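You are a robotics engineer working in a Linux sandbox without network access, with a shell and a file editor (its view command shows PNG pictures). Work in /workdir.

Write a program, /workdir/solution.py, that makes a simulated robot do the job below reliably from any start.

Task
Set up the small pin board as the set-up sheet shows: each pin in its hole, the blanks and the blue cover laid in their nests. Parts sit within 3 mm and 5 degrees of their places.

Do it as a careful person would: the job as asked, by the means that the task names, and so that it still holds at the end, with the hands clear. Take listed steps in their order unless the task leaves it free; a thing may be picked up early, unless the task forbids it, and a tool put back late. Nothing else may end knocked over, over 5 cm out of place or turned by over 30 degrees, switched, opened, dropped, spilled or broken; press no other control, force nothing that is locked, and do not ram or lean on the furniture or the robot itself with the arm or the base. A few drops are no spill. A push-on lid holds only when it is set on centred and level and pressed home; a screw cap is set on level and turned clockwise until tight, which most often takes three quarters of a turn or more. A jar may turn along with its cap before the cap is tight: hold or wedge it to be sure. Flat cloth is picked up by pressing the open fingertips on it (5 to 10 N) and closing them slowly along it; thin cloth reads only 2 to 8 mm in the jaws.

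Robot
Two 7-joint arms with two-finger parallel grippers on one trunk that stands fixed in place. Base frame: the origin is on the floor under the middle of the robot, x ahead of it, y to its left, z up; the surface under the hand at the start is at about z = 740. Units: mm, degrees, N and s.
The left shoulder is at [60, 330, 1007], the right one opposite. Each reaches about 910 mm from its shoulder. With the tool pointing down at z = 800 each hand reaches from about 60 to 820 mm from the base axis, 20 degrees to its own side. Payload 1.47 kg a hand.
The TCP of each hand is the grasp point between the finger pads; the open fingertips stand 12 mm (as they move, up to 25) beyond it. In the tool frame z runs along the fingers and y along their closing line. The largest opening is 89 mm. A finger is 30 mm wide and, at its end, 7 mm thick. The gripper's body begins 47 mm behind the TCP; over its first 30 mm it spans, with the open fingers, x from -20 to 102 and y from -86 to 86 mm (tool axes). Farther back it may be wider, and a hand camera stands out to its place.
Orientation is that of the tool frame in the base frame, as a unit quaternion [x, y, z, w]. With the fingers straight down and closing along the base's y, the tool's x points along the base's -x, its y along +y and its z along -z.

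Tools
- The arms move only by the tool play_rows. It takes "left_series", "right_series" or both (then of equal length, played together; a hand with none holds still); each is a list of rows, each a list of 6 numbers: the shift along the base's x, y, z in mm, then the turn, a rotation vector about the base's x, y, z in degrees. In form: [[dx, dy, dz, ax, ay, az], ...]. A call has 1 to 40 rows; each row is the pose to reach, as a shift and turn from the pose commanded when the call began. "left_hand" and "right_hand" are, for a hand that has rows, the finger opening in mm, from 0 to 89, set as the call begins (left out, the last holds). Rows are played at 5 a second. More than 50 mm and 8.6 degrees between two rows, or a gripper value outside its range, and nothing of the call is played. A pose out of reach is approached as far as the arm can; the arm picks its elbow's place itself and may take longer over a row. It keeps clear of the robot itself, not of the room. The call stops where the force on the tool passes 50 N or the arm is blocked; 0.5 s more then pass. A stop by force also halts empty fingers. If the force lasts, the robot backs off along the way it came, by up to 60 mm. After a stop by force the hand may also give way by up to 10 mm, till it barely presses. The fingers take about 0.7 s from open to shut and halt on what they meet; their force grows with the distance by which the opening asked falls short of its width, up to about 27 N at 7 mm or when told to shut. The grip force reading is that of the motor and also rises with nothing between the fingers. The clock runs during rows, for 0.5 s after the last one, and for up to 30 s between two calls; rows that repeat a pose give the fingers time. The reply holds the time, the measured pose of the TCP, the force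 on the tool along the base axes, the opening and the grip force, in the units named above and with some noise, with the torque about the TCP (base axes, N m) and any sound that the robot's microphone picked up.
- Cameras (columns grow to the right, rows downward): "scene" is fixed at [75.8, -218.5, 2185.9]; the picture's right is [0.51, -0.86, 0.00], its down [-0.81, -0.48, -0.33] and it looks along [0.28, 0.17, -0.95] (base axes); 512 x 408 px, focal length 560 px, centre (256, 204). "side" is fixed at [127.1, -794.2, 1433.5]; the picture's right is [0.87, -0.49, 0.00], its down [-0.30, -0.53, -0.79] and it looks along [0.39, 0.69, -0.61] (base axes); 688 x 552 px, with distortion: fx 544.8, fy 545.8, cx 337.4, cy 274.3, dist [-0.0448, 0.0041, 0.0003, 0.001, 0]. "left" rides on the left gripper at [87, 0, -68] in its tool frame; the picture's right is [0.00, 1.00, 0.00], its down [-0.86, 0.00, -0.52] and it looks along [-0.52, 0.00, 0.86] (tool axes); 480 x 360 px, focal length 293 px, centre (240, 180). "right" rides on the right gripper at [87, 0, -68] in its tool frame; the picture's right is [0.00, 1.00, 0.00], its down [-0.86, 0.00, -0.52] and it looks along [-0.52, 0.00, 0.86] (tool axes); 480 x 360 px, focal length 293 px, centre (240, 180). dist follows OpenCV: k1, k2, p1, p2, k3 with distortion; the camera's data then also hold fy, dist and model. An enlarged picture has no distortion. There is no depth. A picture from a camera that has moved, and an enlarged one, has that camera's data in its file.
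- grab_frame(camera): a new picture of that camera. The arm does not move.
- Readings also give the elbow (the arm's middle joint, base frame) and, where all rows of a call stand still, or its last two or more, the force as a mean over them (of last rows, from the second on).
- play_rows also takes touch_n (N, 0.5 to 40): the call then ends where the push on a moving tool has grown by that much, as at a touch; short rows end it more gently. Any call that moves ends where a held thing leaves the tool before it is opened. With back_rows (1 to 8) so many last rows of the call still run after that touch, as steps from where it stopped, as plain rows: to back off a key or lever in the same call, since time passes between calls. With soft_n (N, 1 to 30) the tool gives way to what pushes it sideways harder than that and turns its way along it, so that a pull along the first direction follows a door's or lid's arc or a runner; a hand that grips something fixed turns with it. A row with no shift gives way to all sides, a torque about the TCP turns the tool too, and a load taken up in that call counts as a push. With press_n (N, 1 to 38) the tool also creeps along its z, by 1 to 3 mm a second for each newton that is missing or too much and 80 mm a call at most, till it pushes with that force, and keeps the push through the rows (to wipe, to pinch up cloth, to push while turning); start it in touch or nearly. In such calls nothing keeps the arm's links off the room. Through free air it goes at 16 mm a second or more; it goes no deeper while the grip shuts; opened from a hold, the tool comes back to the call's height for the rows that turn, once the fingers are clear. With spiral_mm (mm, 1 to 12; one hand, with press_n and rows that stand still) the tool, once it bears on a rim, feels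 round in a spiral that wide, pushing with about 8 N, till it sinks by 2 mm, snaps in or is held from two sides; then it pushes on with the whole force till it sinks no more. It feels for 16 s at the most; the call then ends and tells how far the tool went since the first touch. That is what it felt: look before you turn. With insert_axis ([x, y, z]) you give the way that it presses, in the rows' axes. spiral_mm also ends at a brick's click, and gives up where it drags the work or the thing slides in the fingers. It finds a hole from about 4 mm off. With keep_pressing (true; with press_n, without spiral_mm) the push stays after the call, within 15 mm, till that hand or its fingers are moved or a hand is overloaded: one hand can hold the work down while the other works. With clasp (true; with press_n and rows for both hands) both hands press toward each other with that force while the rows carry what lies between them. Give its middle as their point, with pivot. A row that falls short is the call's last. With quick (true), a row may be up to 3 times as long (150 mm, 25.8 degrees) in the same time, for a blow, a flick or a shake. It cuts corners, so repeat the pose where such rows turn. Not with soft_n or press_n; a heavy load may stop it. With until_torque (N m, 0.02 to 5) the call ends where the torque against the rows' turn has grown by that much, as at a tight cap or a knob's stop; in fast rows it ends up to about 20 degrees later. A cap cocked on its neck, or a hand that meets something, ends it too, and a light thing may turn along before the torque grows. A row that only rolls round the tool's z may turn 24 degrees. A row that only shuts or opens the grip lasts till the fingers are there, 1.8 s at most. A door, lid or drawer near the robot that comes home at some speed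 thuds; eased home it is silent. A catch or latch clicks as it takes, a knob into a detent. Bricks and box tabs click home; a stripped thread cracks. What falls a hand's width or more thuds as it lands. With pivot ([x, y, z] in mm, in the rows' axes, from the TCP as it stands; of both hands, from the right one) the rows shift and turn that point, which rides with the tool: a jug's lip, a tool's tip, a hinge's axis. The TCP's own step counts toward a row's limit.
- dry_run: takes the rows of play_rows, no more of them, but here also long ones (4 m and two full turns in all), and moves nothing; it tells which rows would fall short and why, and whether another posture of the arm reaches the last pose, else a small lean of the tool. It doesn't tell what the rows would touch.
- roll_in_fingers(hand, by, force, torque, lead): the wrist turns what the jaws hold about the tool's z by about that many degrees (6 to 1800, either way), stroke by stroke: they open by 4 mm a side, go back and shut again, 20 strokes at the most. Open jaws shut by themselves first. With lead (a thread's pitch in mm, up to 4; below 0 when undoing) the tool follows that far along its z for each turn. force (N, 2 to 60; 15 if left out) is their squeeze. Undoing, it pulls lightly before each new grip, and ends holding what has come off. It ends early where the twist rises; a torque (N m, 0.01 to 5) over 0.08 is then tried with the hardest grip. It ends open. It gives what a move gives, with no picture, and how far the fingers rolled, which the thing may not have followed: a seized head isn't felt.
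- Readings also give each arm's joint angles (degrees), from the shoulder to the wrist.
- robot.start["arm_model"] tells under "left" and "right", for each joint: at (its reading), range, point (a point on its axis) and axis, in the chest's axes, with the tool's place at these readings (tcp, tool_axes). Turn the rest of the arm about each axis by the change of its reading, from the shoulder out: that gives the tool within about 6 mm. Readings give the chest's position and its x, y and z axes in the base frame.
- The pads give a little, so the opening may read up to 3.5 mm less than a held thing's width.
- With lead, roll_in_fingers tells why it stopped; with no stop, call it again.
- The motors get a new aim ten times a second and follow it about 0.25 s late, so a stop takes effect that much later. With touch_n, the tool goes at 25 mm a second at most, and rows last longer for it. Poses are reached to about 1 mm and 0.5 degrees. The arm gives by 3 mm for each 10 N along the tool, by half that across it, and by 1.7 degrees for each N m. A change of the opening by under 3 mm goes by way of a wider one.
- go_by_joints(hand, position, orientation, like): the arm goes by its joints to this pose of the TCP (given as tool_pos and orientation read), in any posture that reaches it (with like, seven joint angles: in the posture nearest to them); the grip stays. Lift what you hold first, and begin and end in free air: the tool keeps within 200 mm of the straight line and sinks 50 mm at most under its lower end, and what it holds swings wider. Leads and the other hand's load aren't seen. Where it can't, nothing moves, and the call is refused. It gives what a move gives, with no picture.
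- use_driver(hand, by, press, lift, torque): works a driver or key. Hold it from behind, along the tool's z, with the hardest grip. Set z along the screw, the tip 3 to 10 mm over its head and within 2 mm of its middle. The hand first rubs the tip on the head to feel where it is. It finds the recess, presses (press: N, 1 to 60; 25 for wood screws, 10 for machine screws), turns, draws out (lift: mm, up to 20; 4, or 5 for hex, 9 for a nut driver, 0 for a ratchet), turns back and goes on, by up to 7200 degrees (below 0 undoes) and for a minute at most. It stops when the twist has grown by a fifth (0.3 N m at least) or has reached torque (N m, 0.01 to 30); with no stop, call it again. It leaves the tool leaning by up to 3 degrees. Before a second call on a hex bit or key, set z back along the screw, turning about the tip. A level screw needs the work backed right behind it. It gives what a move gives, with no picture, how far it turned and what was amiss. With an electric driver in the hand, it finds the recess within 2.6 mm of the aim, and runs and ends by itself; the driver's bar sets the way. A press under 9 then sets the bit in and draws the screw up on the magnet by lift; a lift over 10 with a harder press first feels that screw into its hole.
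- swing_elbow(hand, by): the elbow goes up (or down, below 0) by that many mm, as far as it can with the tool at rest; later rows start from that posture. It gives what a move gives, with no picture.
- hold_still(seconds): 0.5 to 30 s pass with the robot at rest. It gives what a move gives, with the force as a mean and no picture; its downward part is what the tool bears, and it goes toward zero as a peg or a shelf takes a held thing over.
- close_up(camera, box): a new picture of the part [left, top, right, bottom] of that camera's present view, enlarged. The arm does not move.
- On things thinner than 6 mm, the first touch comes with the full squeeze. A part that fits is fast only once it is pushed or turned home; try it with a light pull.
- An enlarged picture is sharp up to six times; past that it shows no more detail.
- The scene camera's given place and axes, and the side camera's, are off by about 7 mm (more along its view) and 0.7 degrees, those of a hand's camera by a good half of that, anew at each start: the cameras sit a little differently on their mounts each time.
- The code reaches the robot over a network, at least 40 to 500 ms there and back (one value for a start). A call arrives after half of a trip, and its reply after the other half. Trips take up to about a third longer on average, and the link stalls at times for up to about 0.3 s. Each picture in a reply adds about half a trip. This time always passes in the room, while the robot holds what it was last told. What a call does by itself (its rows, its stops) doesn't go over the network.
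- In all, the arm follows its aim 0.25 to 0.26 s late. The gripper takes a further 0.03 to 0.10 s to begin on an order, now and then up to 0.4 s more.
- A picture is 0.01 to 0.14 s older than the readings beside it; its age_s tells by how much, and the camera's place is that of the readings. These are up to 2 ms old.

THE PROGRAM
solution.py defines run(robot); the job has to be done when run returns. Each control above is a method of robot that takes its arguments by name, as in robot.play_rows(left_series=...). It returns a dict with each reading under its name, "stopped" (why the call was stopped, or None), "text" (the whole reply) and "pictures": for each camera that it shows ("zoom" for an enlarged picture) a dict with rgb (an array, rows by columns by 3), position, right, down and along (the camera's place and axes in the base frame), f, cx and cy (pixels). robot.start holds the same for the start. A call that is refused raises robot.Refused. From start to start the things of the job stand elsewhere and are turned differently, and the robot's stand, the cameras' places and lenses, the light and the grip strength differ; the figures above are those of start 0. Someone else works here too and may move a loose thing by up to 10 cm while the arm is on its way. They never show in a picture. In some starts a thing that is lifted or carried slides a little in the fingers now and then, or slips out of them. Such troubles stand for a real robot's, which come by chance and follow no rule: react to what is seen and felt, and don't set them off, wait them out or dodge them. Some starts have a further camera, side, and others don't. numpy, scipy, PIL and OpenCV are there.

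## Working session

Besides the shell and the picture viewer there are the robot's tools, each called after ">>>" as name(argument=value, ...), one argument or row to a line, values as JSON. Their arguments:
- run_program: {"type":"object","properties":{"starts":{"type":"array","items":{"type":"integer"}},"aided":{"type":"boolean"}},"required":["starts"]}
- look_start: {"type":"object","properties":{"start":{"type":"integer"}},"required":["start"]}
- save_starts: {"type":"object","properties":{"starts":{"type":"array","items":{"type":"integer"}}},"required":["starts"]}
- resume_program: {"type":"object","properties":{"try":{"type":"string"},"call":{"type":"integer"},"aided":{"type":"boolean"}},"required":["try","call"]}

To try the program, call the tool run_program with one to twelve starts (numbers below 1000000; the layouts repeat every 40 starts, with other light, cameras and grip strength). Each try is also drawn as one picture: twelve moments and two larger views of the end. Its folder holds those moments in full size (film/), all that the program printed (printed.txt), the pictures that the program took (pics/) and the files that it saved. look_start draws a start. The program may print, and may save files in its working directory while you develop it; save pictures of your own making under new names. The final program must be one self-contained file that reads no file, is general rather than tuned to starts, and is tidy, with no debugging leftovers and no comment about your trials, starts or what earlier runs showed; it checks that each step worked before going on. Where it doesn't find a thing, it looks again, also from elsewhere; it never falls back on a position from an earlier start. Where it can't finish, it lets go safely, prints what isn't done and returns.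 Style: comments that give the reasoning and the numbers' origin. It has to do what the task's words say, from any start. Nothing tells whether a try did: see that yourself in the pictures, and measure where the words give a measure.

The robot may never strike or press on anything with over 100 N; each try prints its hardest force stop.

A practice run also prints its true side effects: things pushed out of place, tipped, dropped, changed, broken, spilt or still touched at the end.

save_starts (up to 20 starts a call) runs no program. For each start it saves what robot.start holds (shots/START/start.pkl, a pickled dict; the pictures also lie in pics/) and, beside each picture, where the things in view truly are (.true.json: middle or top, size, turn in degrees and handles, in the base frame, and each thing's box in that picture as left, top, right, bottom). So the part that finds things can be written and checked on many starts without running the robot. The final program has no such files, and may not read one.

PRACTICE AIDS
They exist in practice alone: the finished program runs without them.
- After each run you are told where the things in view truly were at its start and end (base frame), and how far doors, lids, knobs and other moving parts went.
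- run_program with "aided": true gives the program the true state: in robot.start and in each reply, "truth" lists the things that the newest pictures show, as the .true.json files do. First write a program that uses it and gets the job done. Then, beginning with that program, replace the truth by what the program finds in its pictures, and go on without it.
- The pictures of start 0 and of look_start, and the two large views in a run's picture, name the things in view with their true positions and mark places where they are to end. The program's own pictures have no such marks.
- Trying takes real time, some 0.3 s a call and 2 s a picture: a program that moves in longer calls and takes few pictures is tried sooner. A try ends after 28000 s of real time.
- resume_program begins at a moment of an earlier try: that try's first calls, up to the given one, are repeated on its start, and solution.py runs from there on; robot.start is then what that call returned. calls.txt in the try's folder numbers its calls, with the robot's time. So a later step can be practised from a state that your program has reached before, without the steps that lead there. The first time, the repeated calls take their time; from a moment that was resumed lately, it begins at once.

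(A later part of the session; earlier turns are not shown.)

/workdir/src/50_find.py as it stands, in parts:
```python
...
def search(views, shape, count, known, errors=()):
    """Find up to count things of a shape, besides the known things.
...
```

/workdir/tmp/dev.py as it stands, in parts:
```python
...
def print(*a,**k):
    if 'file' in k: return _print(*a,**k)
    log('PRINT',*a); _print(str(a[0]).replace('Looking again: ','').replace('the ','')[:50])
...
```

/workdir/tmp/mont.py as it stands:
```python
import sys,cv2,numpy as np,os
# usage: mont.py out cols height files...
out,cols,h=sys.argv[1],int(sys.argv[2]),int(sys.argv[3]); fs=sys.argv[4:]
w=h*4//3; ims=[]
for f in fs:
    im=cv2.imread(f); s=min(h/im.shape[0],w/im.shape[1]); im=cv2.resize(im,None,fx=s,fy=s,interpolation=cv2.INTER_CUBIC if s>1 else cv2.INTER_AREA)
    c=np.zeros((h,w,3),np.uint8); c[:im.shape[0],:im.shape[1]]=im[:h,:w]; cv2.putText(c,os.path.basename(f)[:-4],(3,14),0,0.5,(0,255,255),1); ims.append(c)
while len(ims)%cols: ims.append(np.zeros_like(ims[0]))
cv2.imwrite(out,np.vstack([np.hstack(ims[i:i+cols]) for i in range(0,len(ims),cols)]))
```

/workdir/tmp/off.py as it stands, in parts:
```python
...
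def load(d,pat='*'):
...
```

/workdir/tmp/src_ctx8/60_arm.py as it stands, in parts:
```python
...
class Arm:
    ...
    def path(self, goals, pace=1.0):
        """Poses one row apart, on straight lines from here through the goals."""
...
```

View /workdir/tmp/a.png

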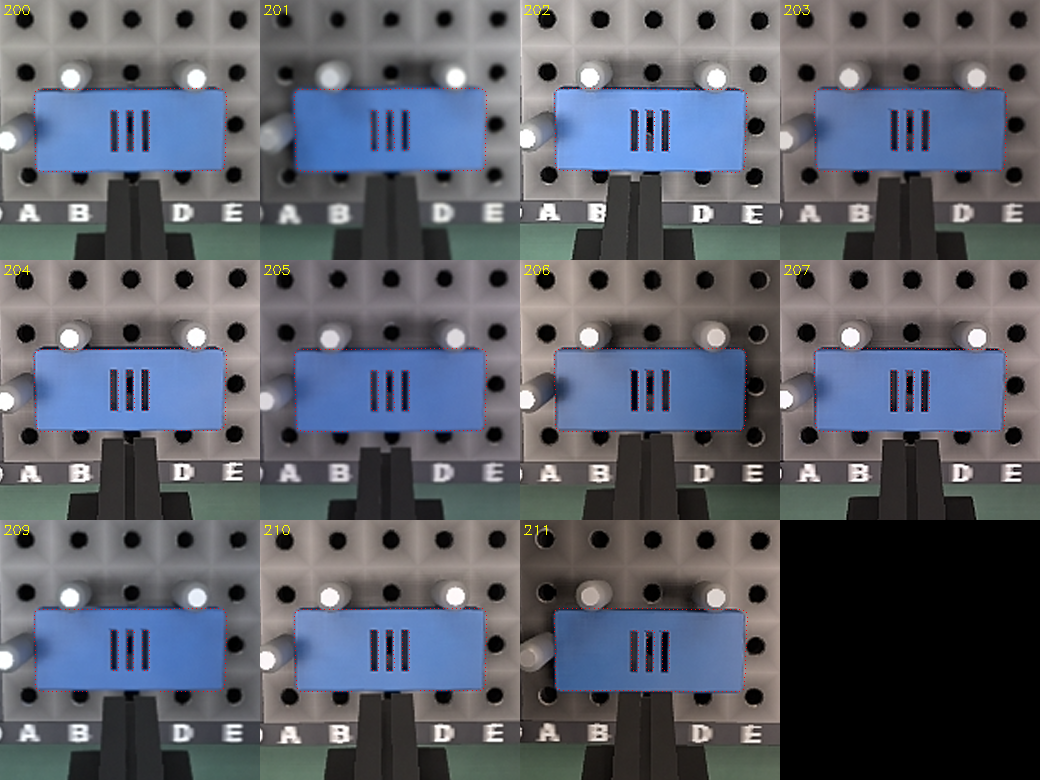

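```bash
cd /workdir && p=runs/032_start208/pics; python3 tmp/mont.py tmp/b.png 3 300 $p/129_zoom.png $p/132_zoom.png $p/169_left.png $p/171_left.png $p/182_left.png runs/032_start208/film/04_246s.png
```

```text
(no output)
```

View /workdir/tmp/b.png

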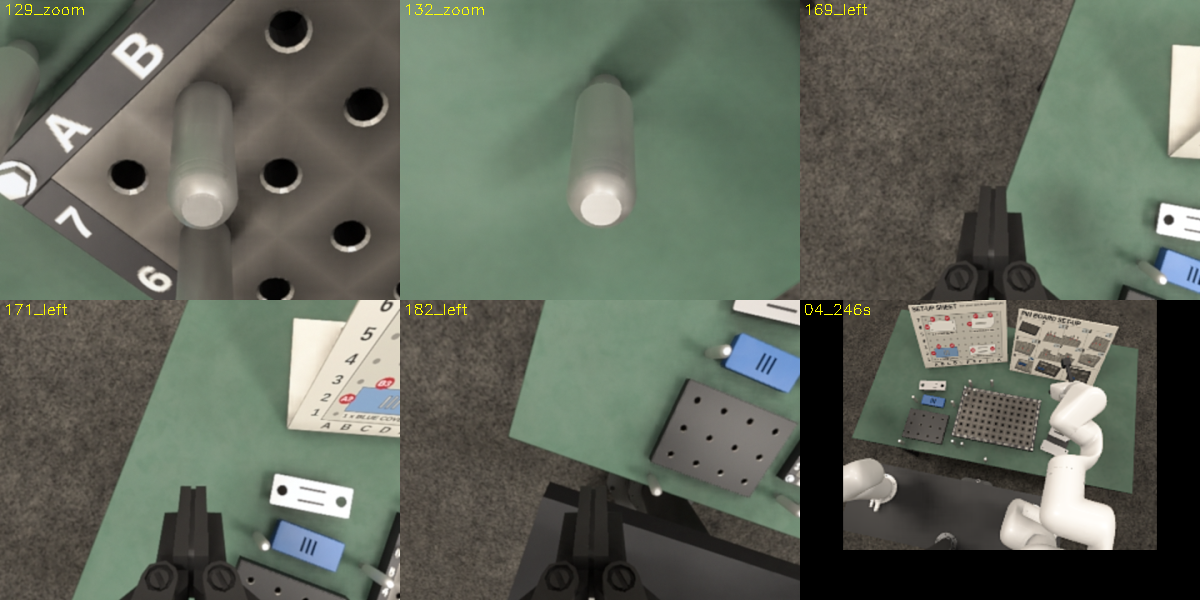

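>>> run_program(
  starts=[212,213,214,215,216,217,218,219,220,221,222,223],
)

```text
start 212: the program ran to its end; ended at 838 s after 504 calls; force stops 0; side effects: none; picture: runs/033_start212/film.png
truly, at the start (base frame, mm): nest pin middle [394.0, 84.0, 771.0], turned 136.0 degrees; nest pin middle [543.0, 46.0, 778.0], turned -151.0 degrees; nest pin middle [565.0, 340.0, 771.0], turned 8.0 degrees; nest pin middle [392.0, -124.0, 771.0], turned 161.0 degrees; nest pin middle [436.0, 390.0, 771.0], turned -159.0 degrees; nest pin middle [517.0, 155.0, 771.0], turned 119.0 degrees; nest pin middle [415.0, -38.0, 771.0], turned 145.0 degrees; nest pin middle [369.0, 172.0, 771.0], turned 177.0 degrees; nest pin middle [598.0, 379.0, 771.0], turned -124.0 degrees; nest pin middle [435.0, 24.0, 771.0], turned 28.0 degrees; nest pin middle [737.0, 132.0, 771.0], turned -7.0 degrees; strip blank middle [403.0, -415.0, 761.0], turned -74.0 degrees; strip blank middle [556.0, -370.0, 761.0], turned -74.0 degrees; notched blank middle [479.0, -393.0, 761.0], turned -74.0 degrees; notched blank middle [633.0, -348.0, 761.0], turned -74.0 degrees; pierced blank middle [679.0, 303.0, 761.0], turned -88.0 degrees
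truly, at the end (base frame, mm): nest pin middle [511.0, -82.0, 778.0], turned 115.0 degrees; nest pin middle [543.0, 78.0, 778.0], turned -156.0 degrees; nest pin middle [671.0, 78.0, 778.0], turned 3.0 degrees; nest pin middle [639.0, -82.0, 778.0], turned 155.0 degrees; nest pin middle [511.0, 110.0, 778.0], turned -167.0 degrees; nest pin middle [543.0, 14.0, 778.0], turned 99.0 degrees; nest pin middle [671.0, -114.0, 778.0], turned 138.0 degrees; nest pin middle [511.0, -178.0, 778.0], turned -177.0 degrees; nest pin middle [639.0, 110.0, 778.0], turned -112.0 degrees; nest pin middle [671.0, -178.0, 778.0], turned 22.0 degrees; nest pin middle [671.0, 14.0, 778.0], turned -12.0 degrees; strip blank middle [639.0, 41.0, 763.0], turned 90.0 degrees; strip blank middle [639.0, 41.0, 761.0], turned 90.0 degrees; notched blank middle [639.0, -143.0, 763.0], turned -91.0 degrees; notched blank middle [639.0, -142.0, 761.0], turned -90.0 degrees; pierced blank middle [511.0, -131.0, 761.0], turned -90.0 degrees
The board is set up.

start 213: the program ran to its end; ended at 852 s after 510 calls; force stops 0; side effects: none; picture: runs/033_start213/film.png
truly, at the start (base frame, mm): nest pin middle [522.0, 72.0, 748.0], turned -179.0 degrees; nest pin middle [540.0, 82.0, 771.0], turned -160.0 degrees; nest pin middle [368.0, 319.0, 771.0], turned -21.0 degrees; nest pin middle [495.0, 129.0, 771.0], turned 168.0 degrees; nest pin middle [459.0, 316.0, 771.0], turned 4.0 degrees; nest pin middle [293.0, -155.0, 771.0], turned -90.0 degrees; nest pin middle [372.0, 365.0, 771.0], turned 36.0 degrees; nest pin middle [514.0, 327.0, 771.0], turned 27.0 degrees; nest pin middle [641.0, 65.0, 771.0], turned -150.0 degrees; nest pin middle [324.0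, 372.0, 771.0], turned -132.0 degrees; nest pin middle [302.0, -205.0, 771.0], turned 0.0 degrees; strip blank middle [346.0, -457.0, 761.0], turned -96.0 degrees; strip blank middle [505.0, -474.0, 761.0], turned -96.0 degrees; notched blank middle [425.0, -465.0, 761.0], turned -96.0 degrees; notched blank middle [584.0, -483.0, 761.0], turned -96.0 degrees; pierced blank middle [599.0, 161.0, 761.0], turned -94.0 degrees
truly, at the end (base frame, mm): nest pin middle [411.0, 11.0, 778.0], turned 169.0 degrees; nest pin middle [571.0, -278.0, 778.0], turned -154.0 degrees; nest pin middle [443.0, -86.0, 778.0], turned -27.0 degrees; nest pin middle [411.0, -182.0, 778.0], turned 162.0 degrees; nest pin middle [571.0, -86.0, 778.0], turned -2.0 degrees; nest pin middle [571.0, -214.0, 778.0], turned -90.0 degrees; nest pin middle [571.0, -22.0, 778.0], turned 31.0 degrees; nest pin middle [539.0, 10.0, 778.0], turned 27.0 degrees; nest pin middle [411.0, -278.0, 778.0], turned -150.0 degrees; nest pin middle [443.0, -22.0, 778.0], turned -146.0 degrees; nest pin middle [539.0, -182.0, 778.0], turned -7.0 degrees; strip blank middle [539.0, -58.0, 763.0], turned -91.0 degrees; strip blank middle [538.0, -58.0, 761.0], turned 90.0 degrees; notched blank middle [539.0, -242.0, 763.0], turned -90.0 degrees; notched blank middle [539.0, -242.0, 761.0], turned -90.0 degrees; pierced blank middle [411.0, -230.0, 761.0], turned -90.0 degrees
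The board is set up.

start 214: the program ran to its end; ended at 951 s after 557 calls; force stops 0; side effects: none; picture: runs/033_start214/film.png
truly, at the start (base frame, mm): nest pin middle [404.0, 416.0, 771.0], turned 79.0 degrees; nest pin middle [564.0, 351.0, 771.0], turned -170.0 degrees; nest pin middle [366.0, -48.0, 748.0], turned -91.0 degrees; nest pin middle [355.0, 130.0, 771.0], turned 86.0 degrees; nest pin middle [672.0, 373.0, 771.0], turned 121.0 degrees; nest pin middle [598.0, 440.0, 771.0], turned 173.0 degrees; nest pin middle [322.0, 233.0, 771.0], turned 143.0 degrees; nest pin middle [356.0, 96.0, 771.0], turned 87.0 degrees; nest pin middle [675.0, 152.0, 771.0], turned -51.0 degrees; nest pin middle [337.0, 53.0, 771.0], turned 115.0 degrees; nest pin middle [361.0, 482.0, 771.0], turned -99.0 degrees; strip blank middle [362.0, -396.0, 761.0], turned -80.0 degrees; strip blank middle [520.0, -368.0, 761.0], turned -80.0 degrees; notched blank middle [441.0, -382.0, 761.0], turned -80.0 degrees; notched blank middle [599.0, -354.0, 761.0], turned -80.0 degrees; pierced blank middle [641.0, 267.0, 761.0], turned -100.0 degrees
truly, at the end (base frame, mm): nest pin middle [493.0, 14.0, 778.0], turned 73.0 degrees; nest pin middle [493.0, 78.0, 778.0], turned -178.0 degrees; nest pin middle [589.0, 110.0, 778.0], turned 86.0 degrees; nest pin middle [621.0, -178.0, 778.0], turned 62.0 degrees; nest pin middle [621.0, 14.0, 778.0], turned -20.0 degrees; nest pin middle [621.0, 78.0, 778.0], turned 169.0 degrees; nest pin middle [461.0, -82.0, 778.0], turned 137.0 degrees; nest pin middle [621.0, -114.0, 778.0], turned 95.0 degrees; nest pin middle [461.0, -178.0, 778.0], turned -102.0 degrees; nest pin middle [589.0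, -82.0, 778.0], turned 109.0 degrees; nest pin middle [461.0, 110.0, 778.0], turned -116.0 degrees; strip blank middle [589.0, 41.0, 763.0], turned -91.0 degrees; strip blank middle [589.0, 41.0, 761.0], turned 89.0 degrees; notched blank middle [589.0, -143.0, 763.0], turned -90.0 degrees; notched blank middle [589.0, -143.0, 761.0], turned -90.0 degrees; pierced blank middle [461.0, -131.0, 761.0], turned -90.0 degrees
Looking again: the pin slipped out of the fingers
The board is set up.

start 215: the program ran to its end; ended at 1798 s after 1040 calls; force stops 0; side effects: none; picture: runs/033_start215/film.png
truly, at the start (base frame, mm): nest pin middle [293.0, 91.0, 771.0], turned -54.0 degrees; nest pin middle [417.0, 331.0, 771.0], turned 23.0 degrees; nest pin middle [286.0, 358.0, 771.0], turned -30.0 degrees; nest pin middle [276.0, 141.0, 771.0], turned -153.0 degrees; nest pin middle [476.0, 406.0, 771.0], turned 34.0 degrees; nest pin middle [278.0, 47.0, 771.0], turned -114.0 degrees; nest pin middle [537.0, 167.0, 771.0], turned 73.0 degrees; nest pin middle [280.0, 197.0, 771.0], turned 121.0 degrees; nest pin middle [326.0, -83.0, 771.0], turned 166.0 degrees; nest pin middle [538.0, 116.0, 771.0], turned 42.0 degrees; nest pin middle [336.0, 53.0, 771.0], turned 109.0 degrees; strip blank middle [386.0, -495.0, 761.0], turned -74.0 degrees; strip blank middle [540.0, -450.0, 761.0], turned -74.0 degrees; notched blank middle [463.0, -473.0, 761.0], turned -74.0 degrees; notched blank middle [616.0, -428.0, 761.0], turned -74.0 degrees; pierced blank middle [619.0, 224.0, 761.0], turned -105.0 degrees
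truly, at the end (base frame, mm): nest pin middle [411.0, -132.0, 778.0], turned -49.0 degrees; nest pin middle [571.0, 28.0, 778.0], turned 17.0 degrees; nest pin middle [571.0, -36.0, 778.0], turned -24.0 degrees; nest pin middle [203.0, -40.0, 54.0], turned 92.0 degrees; nest pin middle [539.0, 60.0, 778.0], turned 27.0 degrees; nest pin middle [571.0, -164.0, 778.0], turned -144.0 degrees; nest pin middle [411.0, 60.0, 778.0], turned 58.0 degrees; nest pin middle [443.0, -36.0, 778.0], turned 121.0 degrees; nest pin middle [539.0, -132.0, 778.0], turned 71.0 degrees; nest pin middle [443.0, 28.0, 778.0], turned 17.0 degrees; nest pin middle [571.0, -228.0, 778.0], turned 108.0 degrees; strip blank middle [386.0, -495.0, 761.0], turned -74.0 degrees; strip blank middle [540.0, -450.0, 761.0], turned -74.0 degrees; notched blank middle [463.0, -473.0, 761.0], turned -74.0 degrees; notched blank middle [616.0, -428.0, 761.0], turned -74.0 degrees; pierced blank middle [619.0, 224.0, 761.0], turned -105.0 degrees
Looking again: the pin slipped out of the fingers
Looking again: the pin slipped out of the fingers
Looking again: the pin is not where it was
Looking again: the pin is not where it was
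Looking again: no way found to place the pin in J2
Looking again: the pin is not where it was
Looking again: the pin is not where it was
Looking again: no way found to place the pin in J2
Looking again: the pin is not where it was
Looking again: no way found to place the pin in J2
Looking again: no way found to place the pin in J2
Looking again: the fingers missed the pin
Looking again: the pin is not where it was
Looking again: no way found to place the pin in J2
Looking again: the pin is not where it was
Looking again: the pin is not where it was
Looking again: no way found to place the pin in J2
Not done: pin in J2, strip blank, second strip blank, notched blank, second notched blank, pierced blank, blue cover

start 216: the program ran to its end; ended at 866 s after 548 calls; force stops 0; side effects: none; picture: runs/033_start216/film.png
truly, at the start (base frame, mm): nest pin middle [399.0, 416.0, 771.0], turned 112.0 degrees; nest pin middle [594.0, 181.0, 771.0], turned -80.0 degrees; nest pin middle [305.0, -95.0, 771.0], turned -8.0 degrees; nest pin middle [646.0, 215.0, 771.0], turned -128.0 degrees; nest pin middle [285.0, 443.0, 771.0], turned -110.0 degrees; nest pin middle [639.0, 272.0, 771.0], turned 19.0 degrees; nest pin middle [507.0, 338.0, 771.0], turned 31.0 degrees; nest pin middle [481.0, 149.0, 771.0], turned -34.0 degrees; nest pin middle [281.0, 80.0, 771.0], turned -24.0 degrees; nest pin middle [316.0, 13.0, 748.0], turned -91.0 degrees; nest pin middle [510.0, 435.0, 771.0], turned -176.0 degrees; strip blank middle [346.0, -372.0, 761.0], turned -96.0 degrees; strip blank middle [505.0, -388.0, 761.0], turned -96.0 degrees; notched blank middle [426.0, -380.0, 761.0], turned -96.0 degrees; notched blank middle [585.0, -396.0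, 761.0], turned -96.0 degrees; pierced blank middle [580.0, 270.0, 761.0], turned -90.0 degrees
truly, at the end (base frame, mm): nest pin middle [411.0, 110.0, 778.0], turned 100.0 degrees; nest pin middle [411.0, -82.0, 778.0], turned -79.0 degrees; nest pin middle [539.0, -82.0, 778.0], turned -10.0 degrees; nest pin middle [411.0, -178.0, 778.0], turned -120.0 degrees; nest pin middle [443.0, 78.0, 778.0], turned -144.0 degrees; nest pin middle [571.0, 14.0, 778.0], turned -3.0 degrees; nest pin middle [443.0, 14.0, 778.0], turned 32.0 degrees; nest pin middle [571.0, -178.0, 778.0], turned -40.0 degrees; nest pin middle [571.0, -114.0, 778.0], turned -24.0 degrees; nest pin middle [539.0, 110.0, 778.0], turned 5.0 degrees; nest pin middle [571.0, 78.0, 778.0], turned 164.0 degrees; strip blank middle [539.0, 41.0, 763.0], turned -90.0 degrees; strip blank middle [539.0, 42.0, 761.0], turned -90.0 degrees; notched blank middle [539.0, -142.0, 763.0], turned -90.0 degrees; notched blank middle [539.0, -142.0, 761.0], turned -90.0 degrees; pierced blank middle [411.0, -130.0, 761.0], turned -90.0 degrees
Looking again: the pin slipped out of the fingers
The board is set up.

start 217: the program ran to its end; ended at 944 s after 575 calls; force stops 0; side effects: none; picture: runs/033_start217/film.png
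truly, at the start (base frame, mm): nest pin middle [616.0, 423.0, 771.0], turned 92.0 degrees; nest pin middle [689.0, 216.0, 771.0], turned -168.0 degrees; nest pin middle [337.0, 65.0, 771.0], turned 150.0 degrees; nest pin middle [350.0, 138.0, 771.0], turned 60.0 degrees; nest pin middle [443.0, 505.0, 771.0], turned -62.0 degrees; nest pin middle [418.0, 217.0, 763.0], turned 173.0 degrees; nest pin middle [359.0, 472.0, 771.0], turned 101.0 degrees; nest pin middle [353.0, 209.0, 771.0], turned -150.0 degrees; nest pin middle [604.0, 232.0, 771.0], turned 86.0 degrees; nest pin middle [602.0, 462.0, 771.0], turned -46.0 degrees; nest pin middle [510.0, 353.0, 771.0], turned 149.0 degrees; strip blank middle [377.0, -271.0, 761.0], turned -115.0 degrees; strip blank middle [522.0, -340.0, 761.0], turned -115.0 degrees; notched blank middle [449.0, -305.0, 761.0], turned -115.0 degrees; notched blank middle [594.0, -374.0, 761.0], turned -115.0 degrees; pierced blank middle [630.0, 320.0, 761.0], turned -90.0 degrees
truly, at the end (base frame, mm): nest pin middle [621.0, 64.0, 778.0], turned 93.0 degrees; nest pin middle [493.0, 64.0, 778.0], turned -167.0 degrees; nest pin middle [589.0, -32.0, 778.0], turned 148.0 degrees; nest pin middle [621.0, -64.0, 778.0], turned 65.0 degrees; nest pin middle [461.0, 160.0, 778.0], turned -59.0 degrees; nest pin middle [589.0, 160.0, 778.0], turned -176.0 degrees; nest pin middle [493.0, 128.0, 778.0], turned 100.0 degrees; nest pin middle [621.0, -128.0, 778.0], turned -176.0 degrees; nest pin middle [461.0, -32.0, 778.0], turned 81.0 degrees; nest pin middle [621.0, 128.0, 778.0], turned -35.0 degrees; nest pin middle [461.0, -128.0, 778.0], turned 155.0 degrees; strip blank middle [589.0, 92.0, 761.0], turned -91.0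 degrees; strip blank middle [589.0, 91.0, 763.0], turned -90.0 degrees; notched blank middle [589.0, -92.0, 761.0], turned -90.0 degrees; notched blank middle [589.0, -93.0, 763.0], turned -90.0 degrees; pierced blank middle [461.0, -79.0, 761.0], turned -90.0 degrees
Looking again: the pin slipped out of the fingers
Looking again: the pin slipped out of the fingers
The board is set up.

start 218: the program ran to its end; ended at 1069 s after 596 calls; force stops 0; side effects: none; picture: runs/033_start218/film.png
truly, at the start (base frame, mm): nest pin middle [643.0, 62.0, 771.0], turned 167.0 degrees; nest pin middle [395.0, 16.0, 771.0], turned 28.0 degrees; nest pin middle [398.0, -80.0, 771.0], turned 61.0 degrees; nest pin middle [475.0, 335.0, 771.0], turned 153.0 degrees; nest pin middle [386.0, -38.0, 771.0], turned 23.0 degrees; nest pin middle [364.0, 197.0, 771.0], turned 96.0 degrees; nest pin middle [736.0, 11.0, 771.0], turned -28.0 degrees; nest pin middle [607.0, 76.0, 771.0], turned 101.0 degrees; nest pin middle [603.0, 303.0, 771.0], turned -98.0 degrees; nest pin middle [421.0, 118.0, 778.0], turned -32.0 degrees; nest pin middle [643.0, 265.0, 771.0], turned 75.0 degrees; strip blank middle [409.0, -455.0, 761.0], turned -99.0 degrees; strip blank middle [567.0, -480.0, 761.0], turned -99.0 degrees; notched blank middle [488.0, -467.0, 761.0], turned -99.0 degrees; notched blank middle [646.0, -492.0, 761.0], turned -99.0 degrees; pierced blank middle [711.0, 188.0, 761.0], turned -92.0 degrees
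truly, at the end (base frame, mm): nest pin middle [543.0, -22.0, 778.0], turned 167.0 degrees; nest pin middle [671.0, -214.0, 778.0], turned 21.0 degrees; nest pin middle [639.0, -182.0, 778.0], turned 69.0 degrees; nest pin middle [671.0, -86.0, 778.0], turned 163.0 degrees; nest pin middle [671.0, -278.0, 778.0], turned 32.0 degrees; nest pin middle [511.0, -278.0, 778.0], turned 101.0 degrees; nest pin middle [511.0, 11.0, 778.0], turned -19.0 degrees; nest pin middle [543.0, -86.0, 778.0], turned 104.0 degrees; nest pin middle [639.0, 10.0, 778.0], turned -101.0 degrees; nest pin middle [511.0, -182.0, 778.0], turned -34.0 degrees; nest pin middle [671.0, -22.0, 778.0], turned 62.0 degrees; strip blank middle [639.0, -58.0, 763.0], turned -91.0 degrees; strip blank middle [639.0, -59.0, 761.0], turned -90.0 degrees; notched blank middle [639.0, -242.0, 763.0], turned -90.0 degrees; notched blank middle [639.0, -242.0, 761.0], turned -90.0 degrees; pierced blank middle [511.0, -230.0, 761.0], turned -90.0 degrees
Looking again: the pin slipped out of the fingers
Looking again: the pin slipped out of the fingers
The board is set up.

start 219: the program ran to its end; ended at 821 s after 511 calls; force stops 0; side effects: none; picture: runs/033_start219/film.png
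truly, at the start (base frame, mm): nest pin middle [370.0, 124.0, 771.0], turned 46.0 degrees; nest pin middle [689.0, 268.0, 771.0], turned 108.0 degrees; nest pin middle [528.0, 353.0, 771.0], turned 177.0 degrees; nest pin middle [704.0, 169.0, 771.0], turned -124.0 degrees; nest pin middle [337.0, 84.0, 771.0], turned -157.0 degrees; nest pin middle [479.0, 140.0, 768.0], turned 1.0 degrees; nest pin middle [572.0, 335.0, 771.0], turned -18.0 degrees; nest pin middle [337.0, -84.0, 771.0], turned -178.0 degrees; nest pin middle [344.0, 427.0, 771.0], turned 164.0 degrees; nest pin middle [626.0, 443.0, 771.0], turned 52.0 degrees; nest pin middle [450.0, 403.0, 771.0], turned 123.0 degrees; strip blank middle [382.0, -406.0, 761.0], turned -75.0 degrees; strip blank middle [537.0, -365.0, 761.0], turned -75.0 degrees; notched blank middle [459.0, -386.0, 761.0], turned -75.0 degrees; notched blank middle [614.0, -345.0, 761.0], turned -75.0 degrees; pierced blank middle [627.0, 283.0, 761.0], turned -92.0 degrees
truly, at the end (base frame, mm): nest pin middle [621.0, -178.0, 778.0], turned 39.0 degrees; nest pin middle [621.0, 14.0, 778.0], turned 106.0 degrees; nest pin middle [493.0, 14.0, 778.0], turned 177.0 degrees; nest pin middle [461.0, -178.0, 778.0], turned -159.0 degrees; nest pin middle [621.0, -114.0, 778.0], turned -163.0 degrees; nest pin middle [589.0, 110.0, 778.0], turned 95.0 degrees; nest pin middle [461.0, 111.0, 778.0], turned -21.0 degrees; nest pin middle [589.0, -82.0, 778.0], turned -179.0 degrees; nest pin middle [461.0, -82.0, 778.0], turned 158.0 degrees; nest pin middle [621.0, 78.0, 778.0], turned 58.0 degrees; nest pin middle [493.0, 78.0, 778.0], turned 87.0 degrees; strip blank middle [588.0, 41.0, 763.0], turned 90.0 degrees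; strip blank middle [588.0, 41.0, 761.0], turned 91.0 degrees; notched blank middle [589.0, -142.0, 763.0], turned -90.0 degrees; notched blank middle [589.0, -142.0, 761.0], turned -90.0 degrees; pierced blank middle [461.0, -130.0, 761.0], turned -90.0 degrees
The board is set up.

start 220: the program ran to its end; ended at 1008 s after 514 calls; force stops 0; side effects: none; picture: runs/033_start220/film.png
truly, at the start (base frame, mm): nest pin middle [586.0, 284.0, 771.0], turned -158.0 degrees; nest pin middle [380.0, 282.0, 748.0], turned -8.0 degrees; nest pin middle [311.0, -271.0, 771.0], turned -106.0 degrees; nest pin middle [652.0, -13.0, 771.0], turned 14.0 degrees; nest pin middle [494.0, 76.0, 771.0], turned 117.0 degrees; nest pin middle [363.0, 321.0, 771.0], turned -48.0 degrees; nest pin middle [404.0, 322.0, 771.0], turned -101.0 degrees; nest pin middle [278.0, -206.0, 771.0], turned -123.0 degrees; nest pin middle [288.0, -106.0, 771.0], turned 68.0 degrees; nest pin middle [653.0, 178.0, 771.0], turned 56.0 degrees; nest pin middle [289.0, -49.0, 771.0], turned 177.0 degrees; strip blank middle [359.0, -470.0, 761.0], turned -113.0 degrees; strip blank middle [506.0, -532.0, 761.0], turned -113.0 degrees; notched blank middle [432.0, -501.0, 761.0], turned -113.0 degrees; notched blank middle [580.0, -562.0, 761.0], turned -113.0 degrees; pierced blank middle [580.0, 170.0, 761.0], turned -90.0 degrees
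truly, at the end (base frame, mm): nest pin middle [571.0, -22.0, 778.0], turned -151.0 degrees; nest pin middle [539.0, 10.0, 778.0], turned -3.0 degrees; nest pin middle [571.0, -214.0, 778.0], turned -112.0 degrees; nest pin middle [443.0, -86.0, 778.0], turned 15.0 degrees; nest pin middle [411.0, -278.0, 778.0], turned 123.0 degrees; nest pin middle [443.0, -22.0, 778.0], turned -57.0 degrees; nest pin middle [411.0, 11.0, 778.0], turned -124.0 degrees; nest pin middle [539.0, -182.0, 778.0], turned -128.0 degrees; nest pin middle [571.0, -278.0, 778.0], turned 74.0 degrees; nest pin middle [571.0, -86.0, 778.0], turned 62.0 degrees; nest pin middle [411.0, -182.0, 778.0], turned 171.0 degrees; strip blank middle [538.0, -59.0, 761.0], turned -90.0 degrees; strip blank middle [539.0, -59.0, 763.0], turned -90.0 degrees; notched blank middle [538.0, -242.0, 761.0], turned -90.0 degrees; notched blank middle [539.0, -242.0, 763.0], turned -90.0 degrees; pierced blank middle [411.0, -229.0, 761.0], turned -89.0 degrees
The board is set up.

start 221: the program ran to its end; ended at 1006 s after 576 calls; force stops 0; side effects: none; picture: runs/033_start221/film.png
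truly, at the start (base frame, mm): nest pin middle [275.0, 315.0, 771.0], turned 4.0 degrees; nest pin middle [353.0, 296.0, 771.0], turned -142.0 degrees; nest pin middle [289.0, -152.0, 771.0], turned 92.0 degrees; nest pin middle [308.0, 315.0, 771.0], turned -78.0 degrees; nest pin middle [291.0, 278.0, 771.0], turned -135.0 degrees; nest pin middle [299.0, -28.0, 771.0], turned 81.0 degrees; nest pin middle [338.0, -39.0, 771.0], turned -170.0 degrees; nest pin middle [302.0, 44.0, 771.0], turned -128.0 degrees; nest pin middle [478.0, 201.0, 748.0], turned 87.0 degrees; nest pin middle [311.0, -76.0, 771.0], turned 171.0 degrees; nest pin middle [663.0, -102.0, 771.0], turned 180.0 degrees; strip blank middle [321.0, -464.0, 761.0], turned -110.0 degrees; strip blank middle [471.0, -519.0, 761.0], turned -110.0 degrees; notched blank middle [396.0, -492.0, 761.0], turned -110.0 degrees; notched blank middle [546.0, -547.0, 761.0], turned -110.0 degrees; pierced blank middle [585.0, 118.0, 761.0], turned -114.0 degrees
truly, at the end (base frame, mm): nest pin middle [411.0, 11.0, 778.0], turned 10.0 degrees; nest pin middle [571.0, -22.0, 778.0], turned -146.0 degrees; nest pin middle [539.0, -182.0, 778.0], turned 99.0 degrees; nest pin middle [571.0, -86.0, 778.0], turned -73.0 degrees; nest pin middle [443.0, -22.0, 778.0], turned -141.0 degrees; nest pin middle [571.0, -278.0, 778.0], turned 80.0 degrees; nest pin middle [411.0, -182.0, 778.0], turned -164.0 degrees; nest pin middle [411.0, -278.0, 778.0], turned -143.0 degrees; nest pin middle [539.0, 10.0, 778.0], turned 88.0 degrees; nest pin middle [571.0, -214.0, 778.0], turned 171.0 degrees; nest pin middle [443.0, -86.0, 778.0], turned -174.0 degrees; strip blank middle [538.0, -60.0, 761.0], turned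 -90.0 degrees; strip blank middle [539.0, -58.0, 763.0], turned -90.0 degrees; notched blank middle [539.0, -242.0, 763.0], turned -90.0 degrees; pierced blank middle [411.0, -231.0, 761.0], turned 90.0 degrees; small cover middle [410.0, -53.0, 769.0], turned 90.0 degrees
Looking again: the blue cover slipped out of the fingers
The board is set up.

start 222: the program ran to its end; ended at 1042 s after 620 calls; force stops 0; side effects: none; picture: runs/033_start222/film.png
truly, at the start (base frame, mm): nest pin middle [313.0, 249.0, 771.0], turned 167.0 degrees; nest pin middle [349.0, -3.0, 771.0], turned 94.0 degrees; nest pin middle [531.0, 355.0, 771.0], turned 77.0 degrees; nest pin middle [367.0, -110.0, 771.0], turned -28.0 degrees; nest pin middle [410.0, 150.0, 771.0], turned 60.0 degrees; nest pin middle [350.0, 30.0, 771.0], turned -75.0 degrees; nest pin middle [629.0, 423.0, 771.0], turned -152.0 degrees; nest pin middle [598.0, 173.0, 771.0], turned 29.0 degrees; nest pin middle [349.0, 72.0, 771.0], turned 77.0 degrees; nest pin middle [413.0, 425.0, 771.0], turned -152.0 degrees; nest pin middle [382.0, -42.0, 771.0], turned -137.0 degrees; strip blank middle [377.0, -333.0, 761.0], turned -96.0 degrees; strip blank middle [536.0, -350.0, 761.0], turned -96.0 degrees; notched blank middle [457.0, -342.0, 761.0], turned -96.0 degrees; notched blank middle [616.0, -359.0, 761.0], turned -96.0 degrees; pierced blank middle [646.0, 289.0, 761.0], turned -91.0 degrees
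truly, at the end (base frame, mm): nest pin middle [493.0, 78.0, 778.0], turned 166.0 degrees; nest pin middle [621.0, -178.0, 778.0], turned 146.0 degrees; nest pin middle [621.0, 14.0, 778.0], turned 82.0 degrees; nest pin middle [589.0, -82.0, 778.0], turned -35.0 degrees; nest pin middle [493.0, 14.0, 778.0], turned 59.0 degrees; nest pin middle [461.0, -82.0, 778.0], turned -81.0 degrees; nest pin middle [589.0, 110.0, 778.0], turned -159.0 degrees; nest pin middle [461.0, 110.0, 778.0], turned 34.0 degrees; nest pin middle [461.0, -178.0, 778.0], turned 83.0 degrees; nest pin middle [621.0, 78.0, 778.0], turned -146.0 degrees; nest pin middle [621.0, -114.0, 778.0], turned -131.0 degrees; strip blank middle [588.0, 41.0, 763.0], turned -90.0 degrees; strip blank middle [589.0, 41.0, 761.0], turned -90.0 degrees; notched blank middle [588.0, -143.0, 763.0], turned -90.0 degrees; notched blank middle [589.0, -143.0, 761.0], turned -90.0 degrees; pierced blank middle [462.0, -131.0, 761.0], turned -90.0 degrees
Looking again: the pin is not where it was
Looking again: the pin is not where it was
The board is set up.

start 223: the program ran to its end; ended at 979 s after 587 calls; force stops 0; side effects: none; picture: runs/033_start223/film.png
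truly, at the start (base frame, mm): nest pin middle [478.0, 491.0, 771.0], turned -57.0 degrees; nest pin middle [547.0, 294.0, 771.0], turned -60.0 degrees; nest pin middle [437.0, 449.0, 771.0], turned 114.0 degrees; nest pin middle [337.0, 40.0, 771.0], turned 94.0 degrees; nest pin middle [535.0, 251.0, 771.0], turned 70.0 degrees; nest pin middle [528.0, 322.0, 748.0], turned -90.0 degrees; nest pin middle [390.0, 172.0, 771.0], turned -7.0 degrees; nest pin middle [621.0, 96.0, 778.0], turned 127.0 degrees; nest pin middle [346.0, 120.0, 771.0], turned -145.0 degrees; nest pin middle [342.0, 165.0, 771.0], turned -11.0 degrees; nest pin middle [693.0, 170.0, 771.0], turned 22.0 degrees; strip blank middle [405.0, -408.0, 761.0], turned -60.0 degrees; strip blank middle [545.0, -329.0, 761.0], turned -60.0 degrees; notched blank middle [475.0, -368.0, 761.0], turned -60.0 degrees; notched blank middle [614.0, -289.0, 761.0], turned -60.0 degrees; pierced blank middle [665.0, 299.0, 761.0], turned -83.0 degrees
truly, at the end (base frame, mm): nest pin middle [621.0, 63.0, 778.0], turned -56.0 degrees; nest pin middle [493.0, 64.0, 778.0], turned -76.0 degrees; nest pin middle [461.0, 161.0, 778.0], turned 146.0 degrees; nest pin middle [589.0, -32.0, 778.0], turned 101.0 degrees; nest pin middle [461.0, -128.0, 778.0], turned 70.0 degrees; nest pin middle [589.0, 160.0, 778.0], turned -3.0 degrees; nest pin middle [461.0, -32.0, 778.0], turned -15.0 degrees; nest pin middle [621.0, 128.0, 778.0], turned 90.0 degrees; nest pin middle [621.0, -64.0, 778.0], turned -127.0 degrees; nest pin middle [621.0, -128.0, 778.0], turned -23.0 degrees; nest pin middle [493.0, 128.0, 778.0], turned 7.0 degrees; strip blank middle [589.0, 91.0, 763.0], turned 90.0 degrees; strip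 blank middle [589.0, 91.0, 761.0], turned 90.0 degrees; notched blank middle [588.0, -92.0, 763.0], turned -90.0 degrees; notched blank middle [589.0, -94.0, 761.0], turned -90.0 degrees; pierced blank middle [462.0, -81.0, 761.0], turned -90.0 degrees
Looking again: the pin slipped out of the fingers
The board is set up.
```

```bash
cd /workdir; python3 tmp/cov2.py 033; cat tmp/dev.py; ls runs | sed 's/_.*//' | uniq -c | tr '\n' ' '
```

```text
212 [575. -50.] [-0.8  0.5  0. ] -0.3 0.7
213 [ 475. -150.] [-0.8  0.7  0. ] -0.0 0.67
214 [525. -50.] [-1.1  0.4  0. ] 0.2 0.73
216 [475. -50.] [-0.5  0.5  0. ] 0.3 0.71
217 [525.  -0.] [-0.4  0.4  0. ] -0.1 0.71
218 [ 575. -150.] [-0.6  0.3  0. ] 0.2 0.7
219 [525. -50.] [-0.5  0.3  0. ] 0.2 0.72
220 [ 475. -150.] [-0.1  0.6  0. ] -0.0 0.69
221 [ 475. -150.] [-0.6  0.5  0. ] -0.2 0.72
222 [525. -50.] [-0.2  0.5  0. ] 0.8 0.75
223 [525.  -0.] [0.3 0.8 0. ] 0.3 0.7

# ---- development harness (never part of the final file)
import pickle, time, traceback
np.set_printoptions(suppress=True,precision=1,linewidth=250)
LOG=open('log.txt','w'); T0=time.time(); G={'t':0,'n':0,'truth':None}
def log(*a): print(f"{G['t']:.0f}",*a,file=LOG,flush=True)
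class Spy:
    def __init__(s,r): s.r=r; s.start=r.start; s.Refused=r.Refused
    def __getattr__(s,n):
        def f(**k):
            try: r=getattr(s.r,n)(**k)
            except s.r.Refused as e: log('REFUSED',n,e); raise
            G['truth']=r.get('truth',G['truth']); G['t']=r.get('time_s',G['t'])
            if n=='dry_run':
                if 'fall short' in r['text']: log('DRY',r['text'][:300].replace('\n',' '))
                elif 'every row is in reach' not in r['text']: log('DRY?',r['text'][:300].replace('\n',' '))
            elif n in('play_rows','go_by_joints'):
                a=k.get('hand') or ('left' if 'left_series' in k else 'right')
                o={x:y for x,y in k.items() if not x.endswith('series') and x not in('position','orientation','like','insert_axis')}
                log('   .',a[0],len(k.get(a+'_series',[])),o,np.array(r[a+'_tool_pos']),'op',r[a+'_opening'],'F',np.array(r[a+'_wrist_force']),'J',np.array(r[a+'_joint angles']).round(),'el',round(r[a+'_elbow'][2]),(r['stopped'] or '')[:90])
            return r
        return f
def _wrap(cls,name,post=None,pre=None):
    o=getattr(cls,name)
    def f(*a,**k):
        x=pre(*a,**k) if pre else None
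        try: r=o(*a,**k)
        except Failed as e:
            log('FAIL in',name,e); raise
        if post: post(r,x,*a,**k)
        return r
    setattr(cls,name,staticmethod(f) if isinstance(cls.__dict__[name],staticmethod) else f)
def _dump(v,x,*a,**k):
    G['n']+=1
    pickle.dump(dict(png=cv2.imencode('.png',v.rgb)[1],f=v.f,cx=v.centre[0]+.5,cy=v.centre[1]+.5,arm=v.arm.name,p=v.tool.p,R=v.tool.R,opening=v.arm.opening,cast=v.arm.cast,gm=(v.arm.given_mount.p,v.arm.given_mount.R),m=(v.arm.mount.p,v.arm.mount.R),truth=G['truth']),open(f"v{G['n']:03d}.pkl",'wb'))
def _true(shape,pose):
    T=[t for t in G['truth'] or [] if shape.name in t['name']]
    if not T: return ''
    t=min(T,key=lambda t:np.linalg.norm(pose.p-t['centre'])); return f"err {pose.p-t['centre']} tilt {pose.tilt:.0f}/{t['tilt']}"
def _t(t): return f"{t.shape.name} {t.pose.p} tilt {t.pose.tilt:.0f} yaw {t.pose.yaw:.0f} m {t.merit:.2f}"
def _rec(kind,*things):
    with open('fits.pk','ab') as f: pickle.dump((G['n'],kind,[(t.shape.name,t.pose.p,t.pose.R,t.merit) for t in things]),f)
def _stock(r,x,s,views,**k):
    log('STOCK v',G['n']-len(views)+1,G['n'],len(s.things),len(s.fixtures),f'real {time.time()-T0:.0f}'); _rec('scene',*s.besides(None))
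    for t in s.things:
        if t not in x: log('  +',_t(t),_true(t.shape,t.pose))
    for t in x:
        if t not in s.things: log('  -',_t(t))
def _insp(r,x,s,arm,t,*more):
    _rec('inspect',t); log(' inspect v',G['n'],_t(t),'moved',t.pose.p-x.p,_true(t.shape,t.pose))
def _meas(r,x,arm):
    l=arm.load
    _rec('held',Thing(l.shape,arm.pose@l.pose,l.merit)); log(' held v',G['n'],f'm {l.merit:.2f} slid',l.pose.p-x.p,turn_of(l.pose.R@x.R.T),_true(l.shape,arm.pose@l.pose))
_wrap(Arm,'look',_dump)
_wrap(Job,'take_stock',_stock,lambda s,v,**k:list(s.things))
_wrap(Job,'inspect',_insp,lambda s,a,t,*more:(_rec('expect',t),t.pose)[1])
_wrap(Job,'measure_load',_meas,lambda a:(_rec('expect',Thing(a.load.shape,a.pose@a.load.pose)),a.load.pose)[1])
_wrap(Job,'transfer',pre=lambda s,t,w:log('MOVE',_t(t),'->',w.place.name,w.arm.name,f'cost {w.cost:.1f} op {w.opening} tilts {180-w.pick.tilt:.0f} {180-w.put.tilt:.0f} camz {w.pick.R[2,0]:.1f}'))
_wrap(Job,'shove',pre=lambda s,t,a,touch,sh:log('SHOVE',_t(t),a.name,sh))
_wrap(Job,'advance',pre=lambda s,p,l:_rec('scene',*s.besides(None)))
_wrap(Job,'survey'); _wrap(Job,'get_to_know_the_bench'); _wrap(Job,'check_the_board')
_print=print
def print(*a,**k):
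    if 'file' in k: return _print(*a,**k)
    log('PRINT',*a); _print(str(a[0]).replace('Looking again: ','').replace('the ','')[:50])
def run(robot):
    j=Job(Spy(robot))
    try: j.run()
    except Exception as e: log(traceback.format_exc()); _print('CRASH',repr(e)[:80])
    if j.board: log('END',f'real {time.time()-T0:.0f} cpu {time.process_time():.0f} pics',G['n'],'board',*j.board.p.round(2),round(j.board.yaw,2))
Job.MOST_SETBACKS=10
      1 002       1 004       1 005       1 006       1 007       8 008       4 009       5 010       8 011      12 012      12 013      12 014       1 015       1 016       1 017       1 018       1 019       1 020       1 021      10 022       2 023       8 024      10 025       9 026       1 027      12 028      12 029      12 030      12 031      12 032      12 033 
```

```bash
cd /workdir && cat > tmp/slips.py <<'E'
import glob,re,numpy as np
np.set_printoptions(suppress=True,precision=0)
def vec(s): return np.array(re.search(r'\[([^\]]*)\]',s).group(1).split(),float)
for f in sorted(glob.glob('/workdir/runs/0*/log.txt')):
    run=f.split('/')[-2]
    if run[:3] in('008','011','023','024','025','026','027'): continue
    L=open(f).read().split('\n'); b=None
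    for i,l in enumerate(L):
        m=re.search(r'board\s+\[?\s*([-\d.]+)\s+([-\d.]+)',l)
        if m and 'STOCK' in l: b=(np.array(m.groups(),float)/25).round()*25
        if 'FAIL' in l and 'pin slipped' in l and 'FAIL' not in L[i-1]:
            mv=[x for x in L[:i] if 'MOVE' in x][-1]
            try: p=vec(L[i-1].split('}')[1])
            except Exception: continue
            new=None
            for x in L[i:]:
                if '+ pin' in x: new=x; break
                if 'MOVE' in x: break
            q=vec(new) if new else None
            over='board' if b is not None and abs(p[0]-b[0])<128 and abs(p[1]-b[1])<192 else '  -  '
            print(run[:3],run[9:].rjust(3),'tilt',re.search(r'tilt (\d+)',mv).group(1).rjust(2),'at',p,over,'->',q,'tilt',re.search(r'tilt (\d+)',new).group(1) if new else '', 'dist',round(np.linalg.norm((q-p)[:2])) if new else '')
E
python3 tmp/slips.py
```

```text
012  12 tilt  0 at [ 647. -157.  892.]   -   -> [ 564. -109.  768.] tilt 90 dist 95
012   3 tilt  0 at [337. 494. 891.]   -   -> [337. 496. 772.] tilt 0 dist 2
012   3 tilt  0 at [371.  14. 892.]   -   -> [570. 368. 792.] tilt 0 dist 405
012   4 tilt  0 at [661. 196. 885.]   -   -> [662. 192. 772.] tilt 0 dist 5
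012   4 tilt  0 at [ 453. -191.  891.]   -   -> [ 353. -201.  748.] tilt 90 dist 101
012   4 tilt  0 at [362. 349. 891.]   -   -> [362. 348. 772.] tilt 0 dist 2
013  16 tilt  0 at [ 412. -179.  850.]   -   -> [ 411. -178.  778.] tilt 0 dist 1
014  27 tilt  0 at [597. 384. 891.]   -   -> [600. 381. 772.] tilt 0 dist 4
014  27 tilt  0 at [708. 102. 890.]   -   -> [726. 154. 748.] tilt 90 dist 56
014  29 tilt 90 at [ 568. -163.  858.]   -   -> [ 546. -148.  767.] tilt 87 dist 27
014  32 tilt  0 at [448. 171. 893.]   -   -> [439. 232. 748.] tilt 90 dist 62
014  32 tilt  0 at [341. -82. 891.]   -   -> [238. -69. 748.] tilt 90 dist 103
014  36 tilt 90 at [484. 262. 853.]   -   -> [483. 246. 748.] tilt 90 dist 16
014  57 tilt  0 at [568. 163. 892.]   -   -> [595. 260. 748.] tilt 90 dist 101
014  57 tilt 90 at [539.  18. 859.]   -   -> [544.  37. 768.] tilt 90 dist 20
022  38 tilt  0 at [415. -96. 891.]   -   -> [378. -54. 768.] tilt 90 dist 55
029  49 tilt 90 at [505. 109. 856.]   -   -> [492.  86. 768.] tilt 90 dist 27
029  49 tilt 90 at [426. 112. 854.]   -   -> [421. 163. 757.] tilt 113 dist 52
029  63 tilt  0 at [346. 120. 891.]   -   -> [347. 120. 772.] tilt 0 dist 1
030 138 tilt  0 at [544. -20. 857.]   -   -> [546. -36. 768.] tilt 90 dist 16
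030 139 tilt  0 at [430.  54. 891.]   -   -> [443. 101. 768.] tilt 90 dist 49
030 140 tilt  0 at [600.   8. 890.]   -   -> [626.  84. 748.] tilt 90 dist 81
030 140 tilt  0 at [ 557. -219.  891.]   -   -> [ 594. -215.  792.] tilt 0 dist 37
030 140 tilt 90 at [ 479. -120.  881.]   -   -> [ 485. -124.  768.] tilt 90 dist 7
030 144 tilt 90 at [ 445. -190.  860.]   -   -> [ 449. -167.  768.] tilt 90 dist 24
030 148 tilt  0 at [ 416. -154.  890.]   -   -> [ 358. -172.  768.] tilt 90 dist 60
030 148 tilt 90 at [ 363. -156.  860.]   -   -> [ 357. -174.  768.] tilt 90 dist 19
031 140 tilt 90 at [388.  65. 854.]   -   -> [387. 100. 768.] tilt 90 dist 35
```

```bash
cd /workdir && cat > tmp/seq.py <<'E'
# seq.py run start t1: clean run - each close-up with the camera's place, and the lengths of the calls between
import sys,glob,json,os,numpy as np
d=f'/workdir/runs/{sys.argv[1]}_start{sys.argv[2]}'
Z=sorted(glob.glob(d+'/pics/*zoom.json'),key=lambda f:int(os.path.basename(f).split('_')[0])); k=0; t0=0; row=[]
for l in open(d+'/calls.txt'):
    w=l.split()
    if not w[0].isdigit(): continue
    t=float(w[1])
    if t>float(sys.argv[3]): break
    if w[3]=='close_up':
        j=json.load(open(Z[k])); p=np.array(j['position']); a=np.array(j['along']); dn=np.array(j['down'])
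        print('   ',' '.join(row)[:150]); row=[]; print(w[0],t,os.path.basename(Z[k])[:4],(p+102.3*a+39.4*dn).round()); k+=1
    elif w[3]=='play_rows': row.append(f'{t-t0:.1f}')
    elif w[3]!='grab_frame': row.append(w[3][:2])
    t0=t
E
python3 tmp/seq.py 033 215 760
```

```text
    1.2 1.0 1.3 1.0 3.2 3.3 dr 5.6 go dr 5.7 go 4.2 3.8 2.1 2.1 2.2 2.1 2.1 2.1 2.1 3.2 4.1 4.1 dr 6.5 go 2.8 2.2 2.1 2.1 2.1 2.1 2.2 2.1 4.6 4.1 4.1 dr 3
64 135.7 078_ [476. 407. 865.]
    1.7 1.4 1.4 1.1 1.5 2.0 5.6 1.7 1.5
74 153.7 090_ [538.  62. 845.]
    1.3 1.0 1.1 1.0 2.5 1.4 1.5 1.0 1.7
84 166.3 101_ [540.  60. 870.]
    dr 2.8
87 170.2 105_ [415. 332. 865.]
    1.6 1.1 1.5 1.6 1.4 2.1 5.6 1.6 1.5
97 188.4 116_ [569.  29. 843.]
    1.2 1.1 1.0 1.0 1.1 1.0 2.4 1.9 1.5 1.0 1.6
109 203.4 130_ [571.  28. 868.]
    dr 4.8 go dr 7.0
115 219.8 137_ [285. 352. 863.]
    1.4 1.5 1.5 1.5 2.0 8.3 1.4 1.6 1.5
125 240.7 149_ [567. -41. 845.]
    1.1 1.1 1.0 1.1 1.0 1.0 1.1 1.0 2.5 2.2 1.5 1.1 1.6
139 258.1 164_ [569. -39. 869.]
    dr 2.4
142 261.4 167_ [323. -83. 864.]
    1.6 1.1 1.4 1.5 1.1 1.0 1.6 2.1 3.0 1.5 1.0 dr 4.1 go 3.2 2.1 2.1 2.2 2.1 2.2 2.1 2.2 dr 2.9 go 2.4 2.1 2.1 2.2 2.1 2.1 2.1 2.2 dr 5.3
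194 357.5 224_ [411. -93. 850.]
    1.3 1.2 1.5 1.6 1.0 1.5 1.8 7.3 1.6 1.4
205 377.9 236_ [ 516. -137.  832.]
    1.2 1.1 1.0 1.1 1.0 1.1 1.0 2.5 2.3 1.7 1.0 1.7
218 394.7 250_ [ 514. -140.  854.]
    dr 5.8 go dr 4.8
224 409.0 256_ [279.  45. 863.]
    1.7 1.5 1.4 1.1 1.6 2.1 5.6 1.7 1.5
234 427.3 267_ [ 569. -165.  845.]
    1.3 1.0 1.1 1.0 1.1 1.0 2.4 1.9 1.5 1.0 1.6
246 442.4 280_ [ 573. -164.  870.]
    dr 2.8
249 446.5 283_ [330.  53. 864.]
    1.2 1.4 1.5 1.1 1.4 2.1 6.8 1.7 1.5
259 465.3 294_ [ 570. -227.  844.]
    1.3 1.0 2.5 2.5 1.4 1.1 1.6
267 476.9 302_ [ 571. -229.  870.]
    dr 3.6 go dr 4.1
273 487.1 308_ [538. 170. 863.]
    1.7 1.4 1.5 1.0 1.5 2.0 3.3 1.7 1.4
283 502.8 319_ [410.  61. 847.]
    1.2 1.0 1.1 1.0 2.5 1.8 1.5 1.0 1.7
293 515.7 330_ [411.  60. 867.]
    dr 2.1
296 519.2 333_ [537. 121. 865.]
    1.2 1.4 1.5 1.0 1.7 2.0 2.9 1.7 1.5
306 534.2 343_ [441.  29. 844.]
    1.3 2.4 1.9 1.4 1.1 1.6
313 544.1 351_ [443.  28. 870.]
    dr 4.5 go dr 5.7
319 556.4 357_ [280. 199. 864.]
    1.7 1.5 1.5 1.0 1.7 2.1 4.8 0.9 1.5 1.5
330 574.7 369_ [442. -38. 845.]
    1.3 1.0 1.0 1.1 2.4 1.9 1.5 1.0 1.6
340 587.7 379_ [443. -34. 869.]
    dr 2.1
343 590.7 382_ [290.  93. 863.]
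    1.7 1.1 1.4 1.5 1.0 1.1 1.0 1.7 2.0 4.9 1.6 1.5
356 611.4 396_ [ 410. -133.  848.]
    1.2 1.0 1.0 1.1 1.0 1.1 1.0 1.1 2.5 2.3 1.5 1.0 1.7
370 629.0 410_ [ 411. -132.  869.]
    dr 3.0
373 632.9 413_ [274. 141. 861.]
    1.2 1.4 1.7 1.1 1.4 2.1 4.6 1.4 1.1 dr 4.1 go 2.5 2.2 2.1 2.1 2.1 2.2 2.1 2.2 dr 1.6 go 3.2 2.1 2.1 2.1 2.1 2.1 2.1 2.1 dr 4.1
423 723.1 466_ [599.  56. 867.]
```

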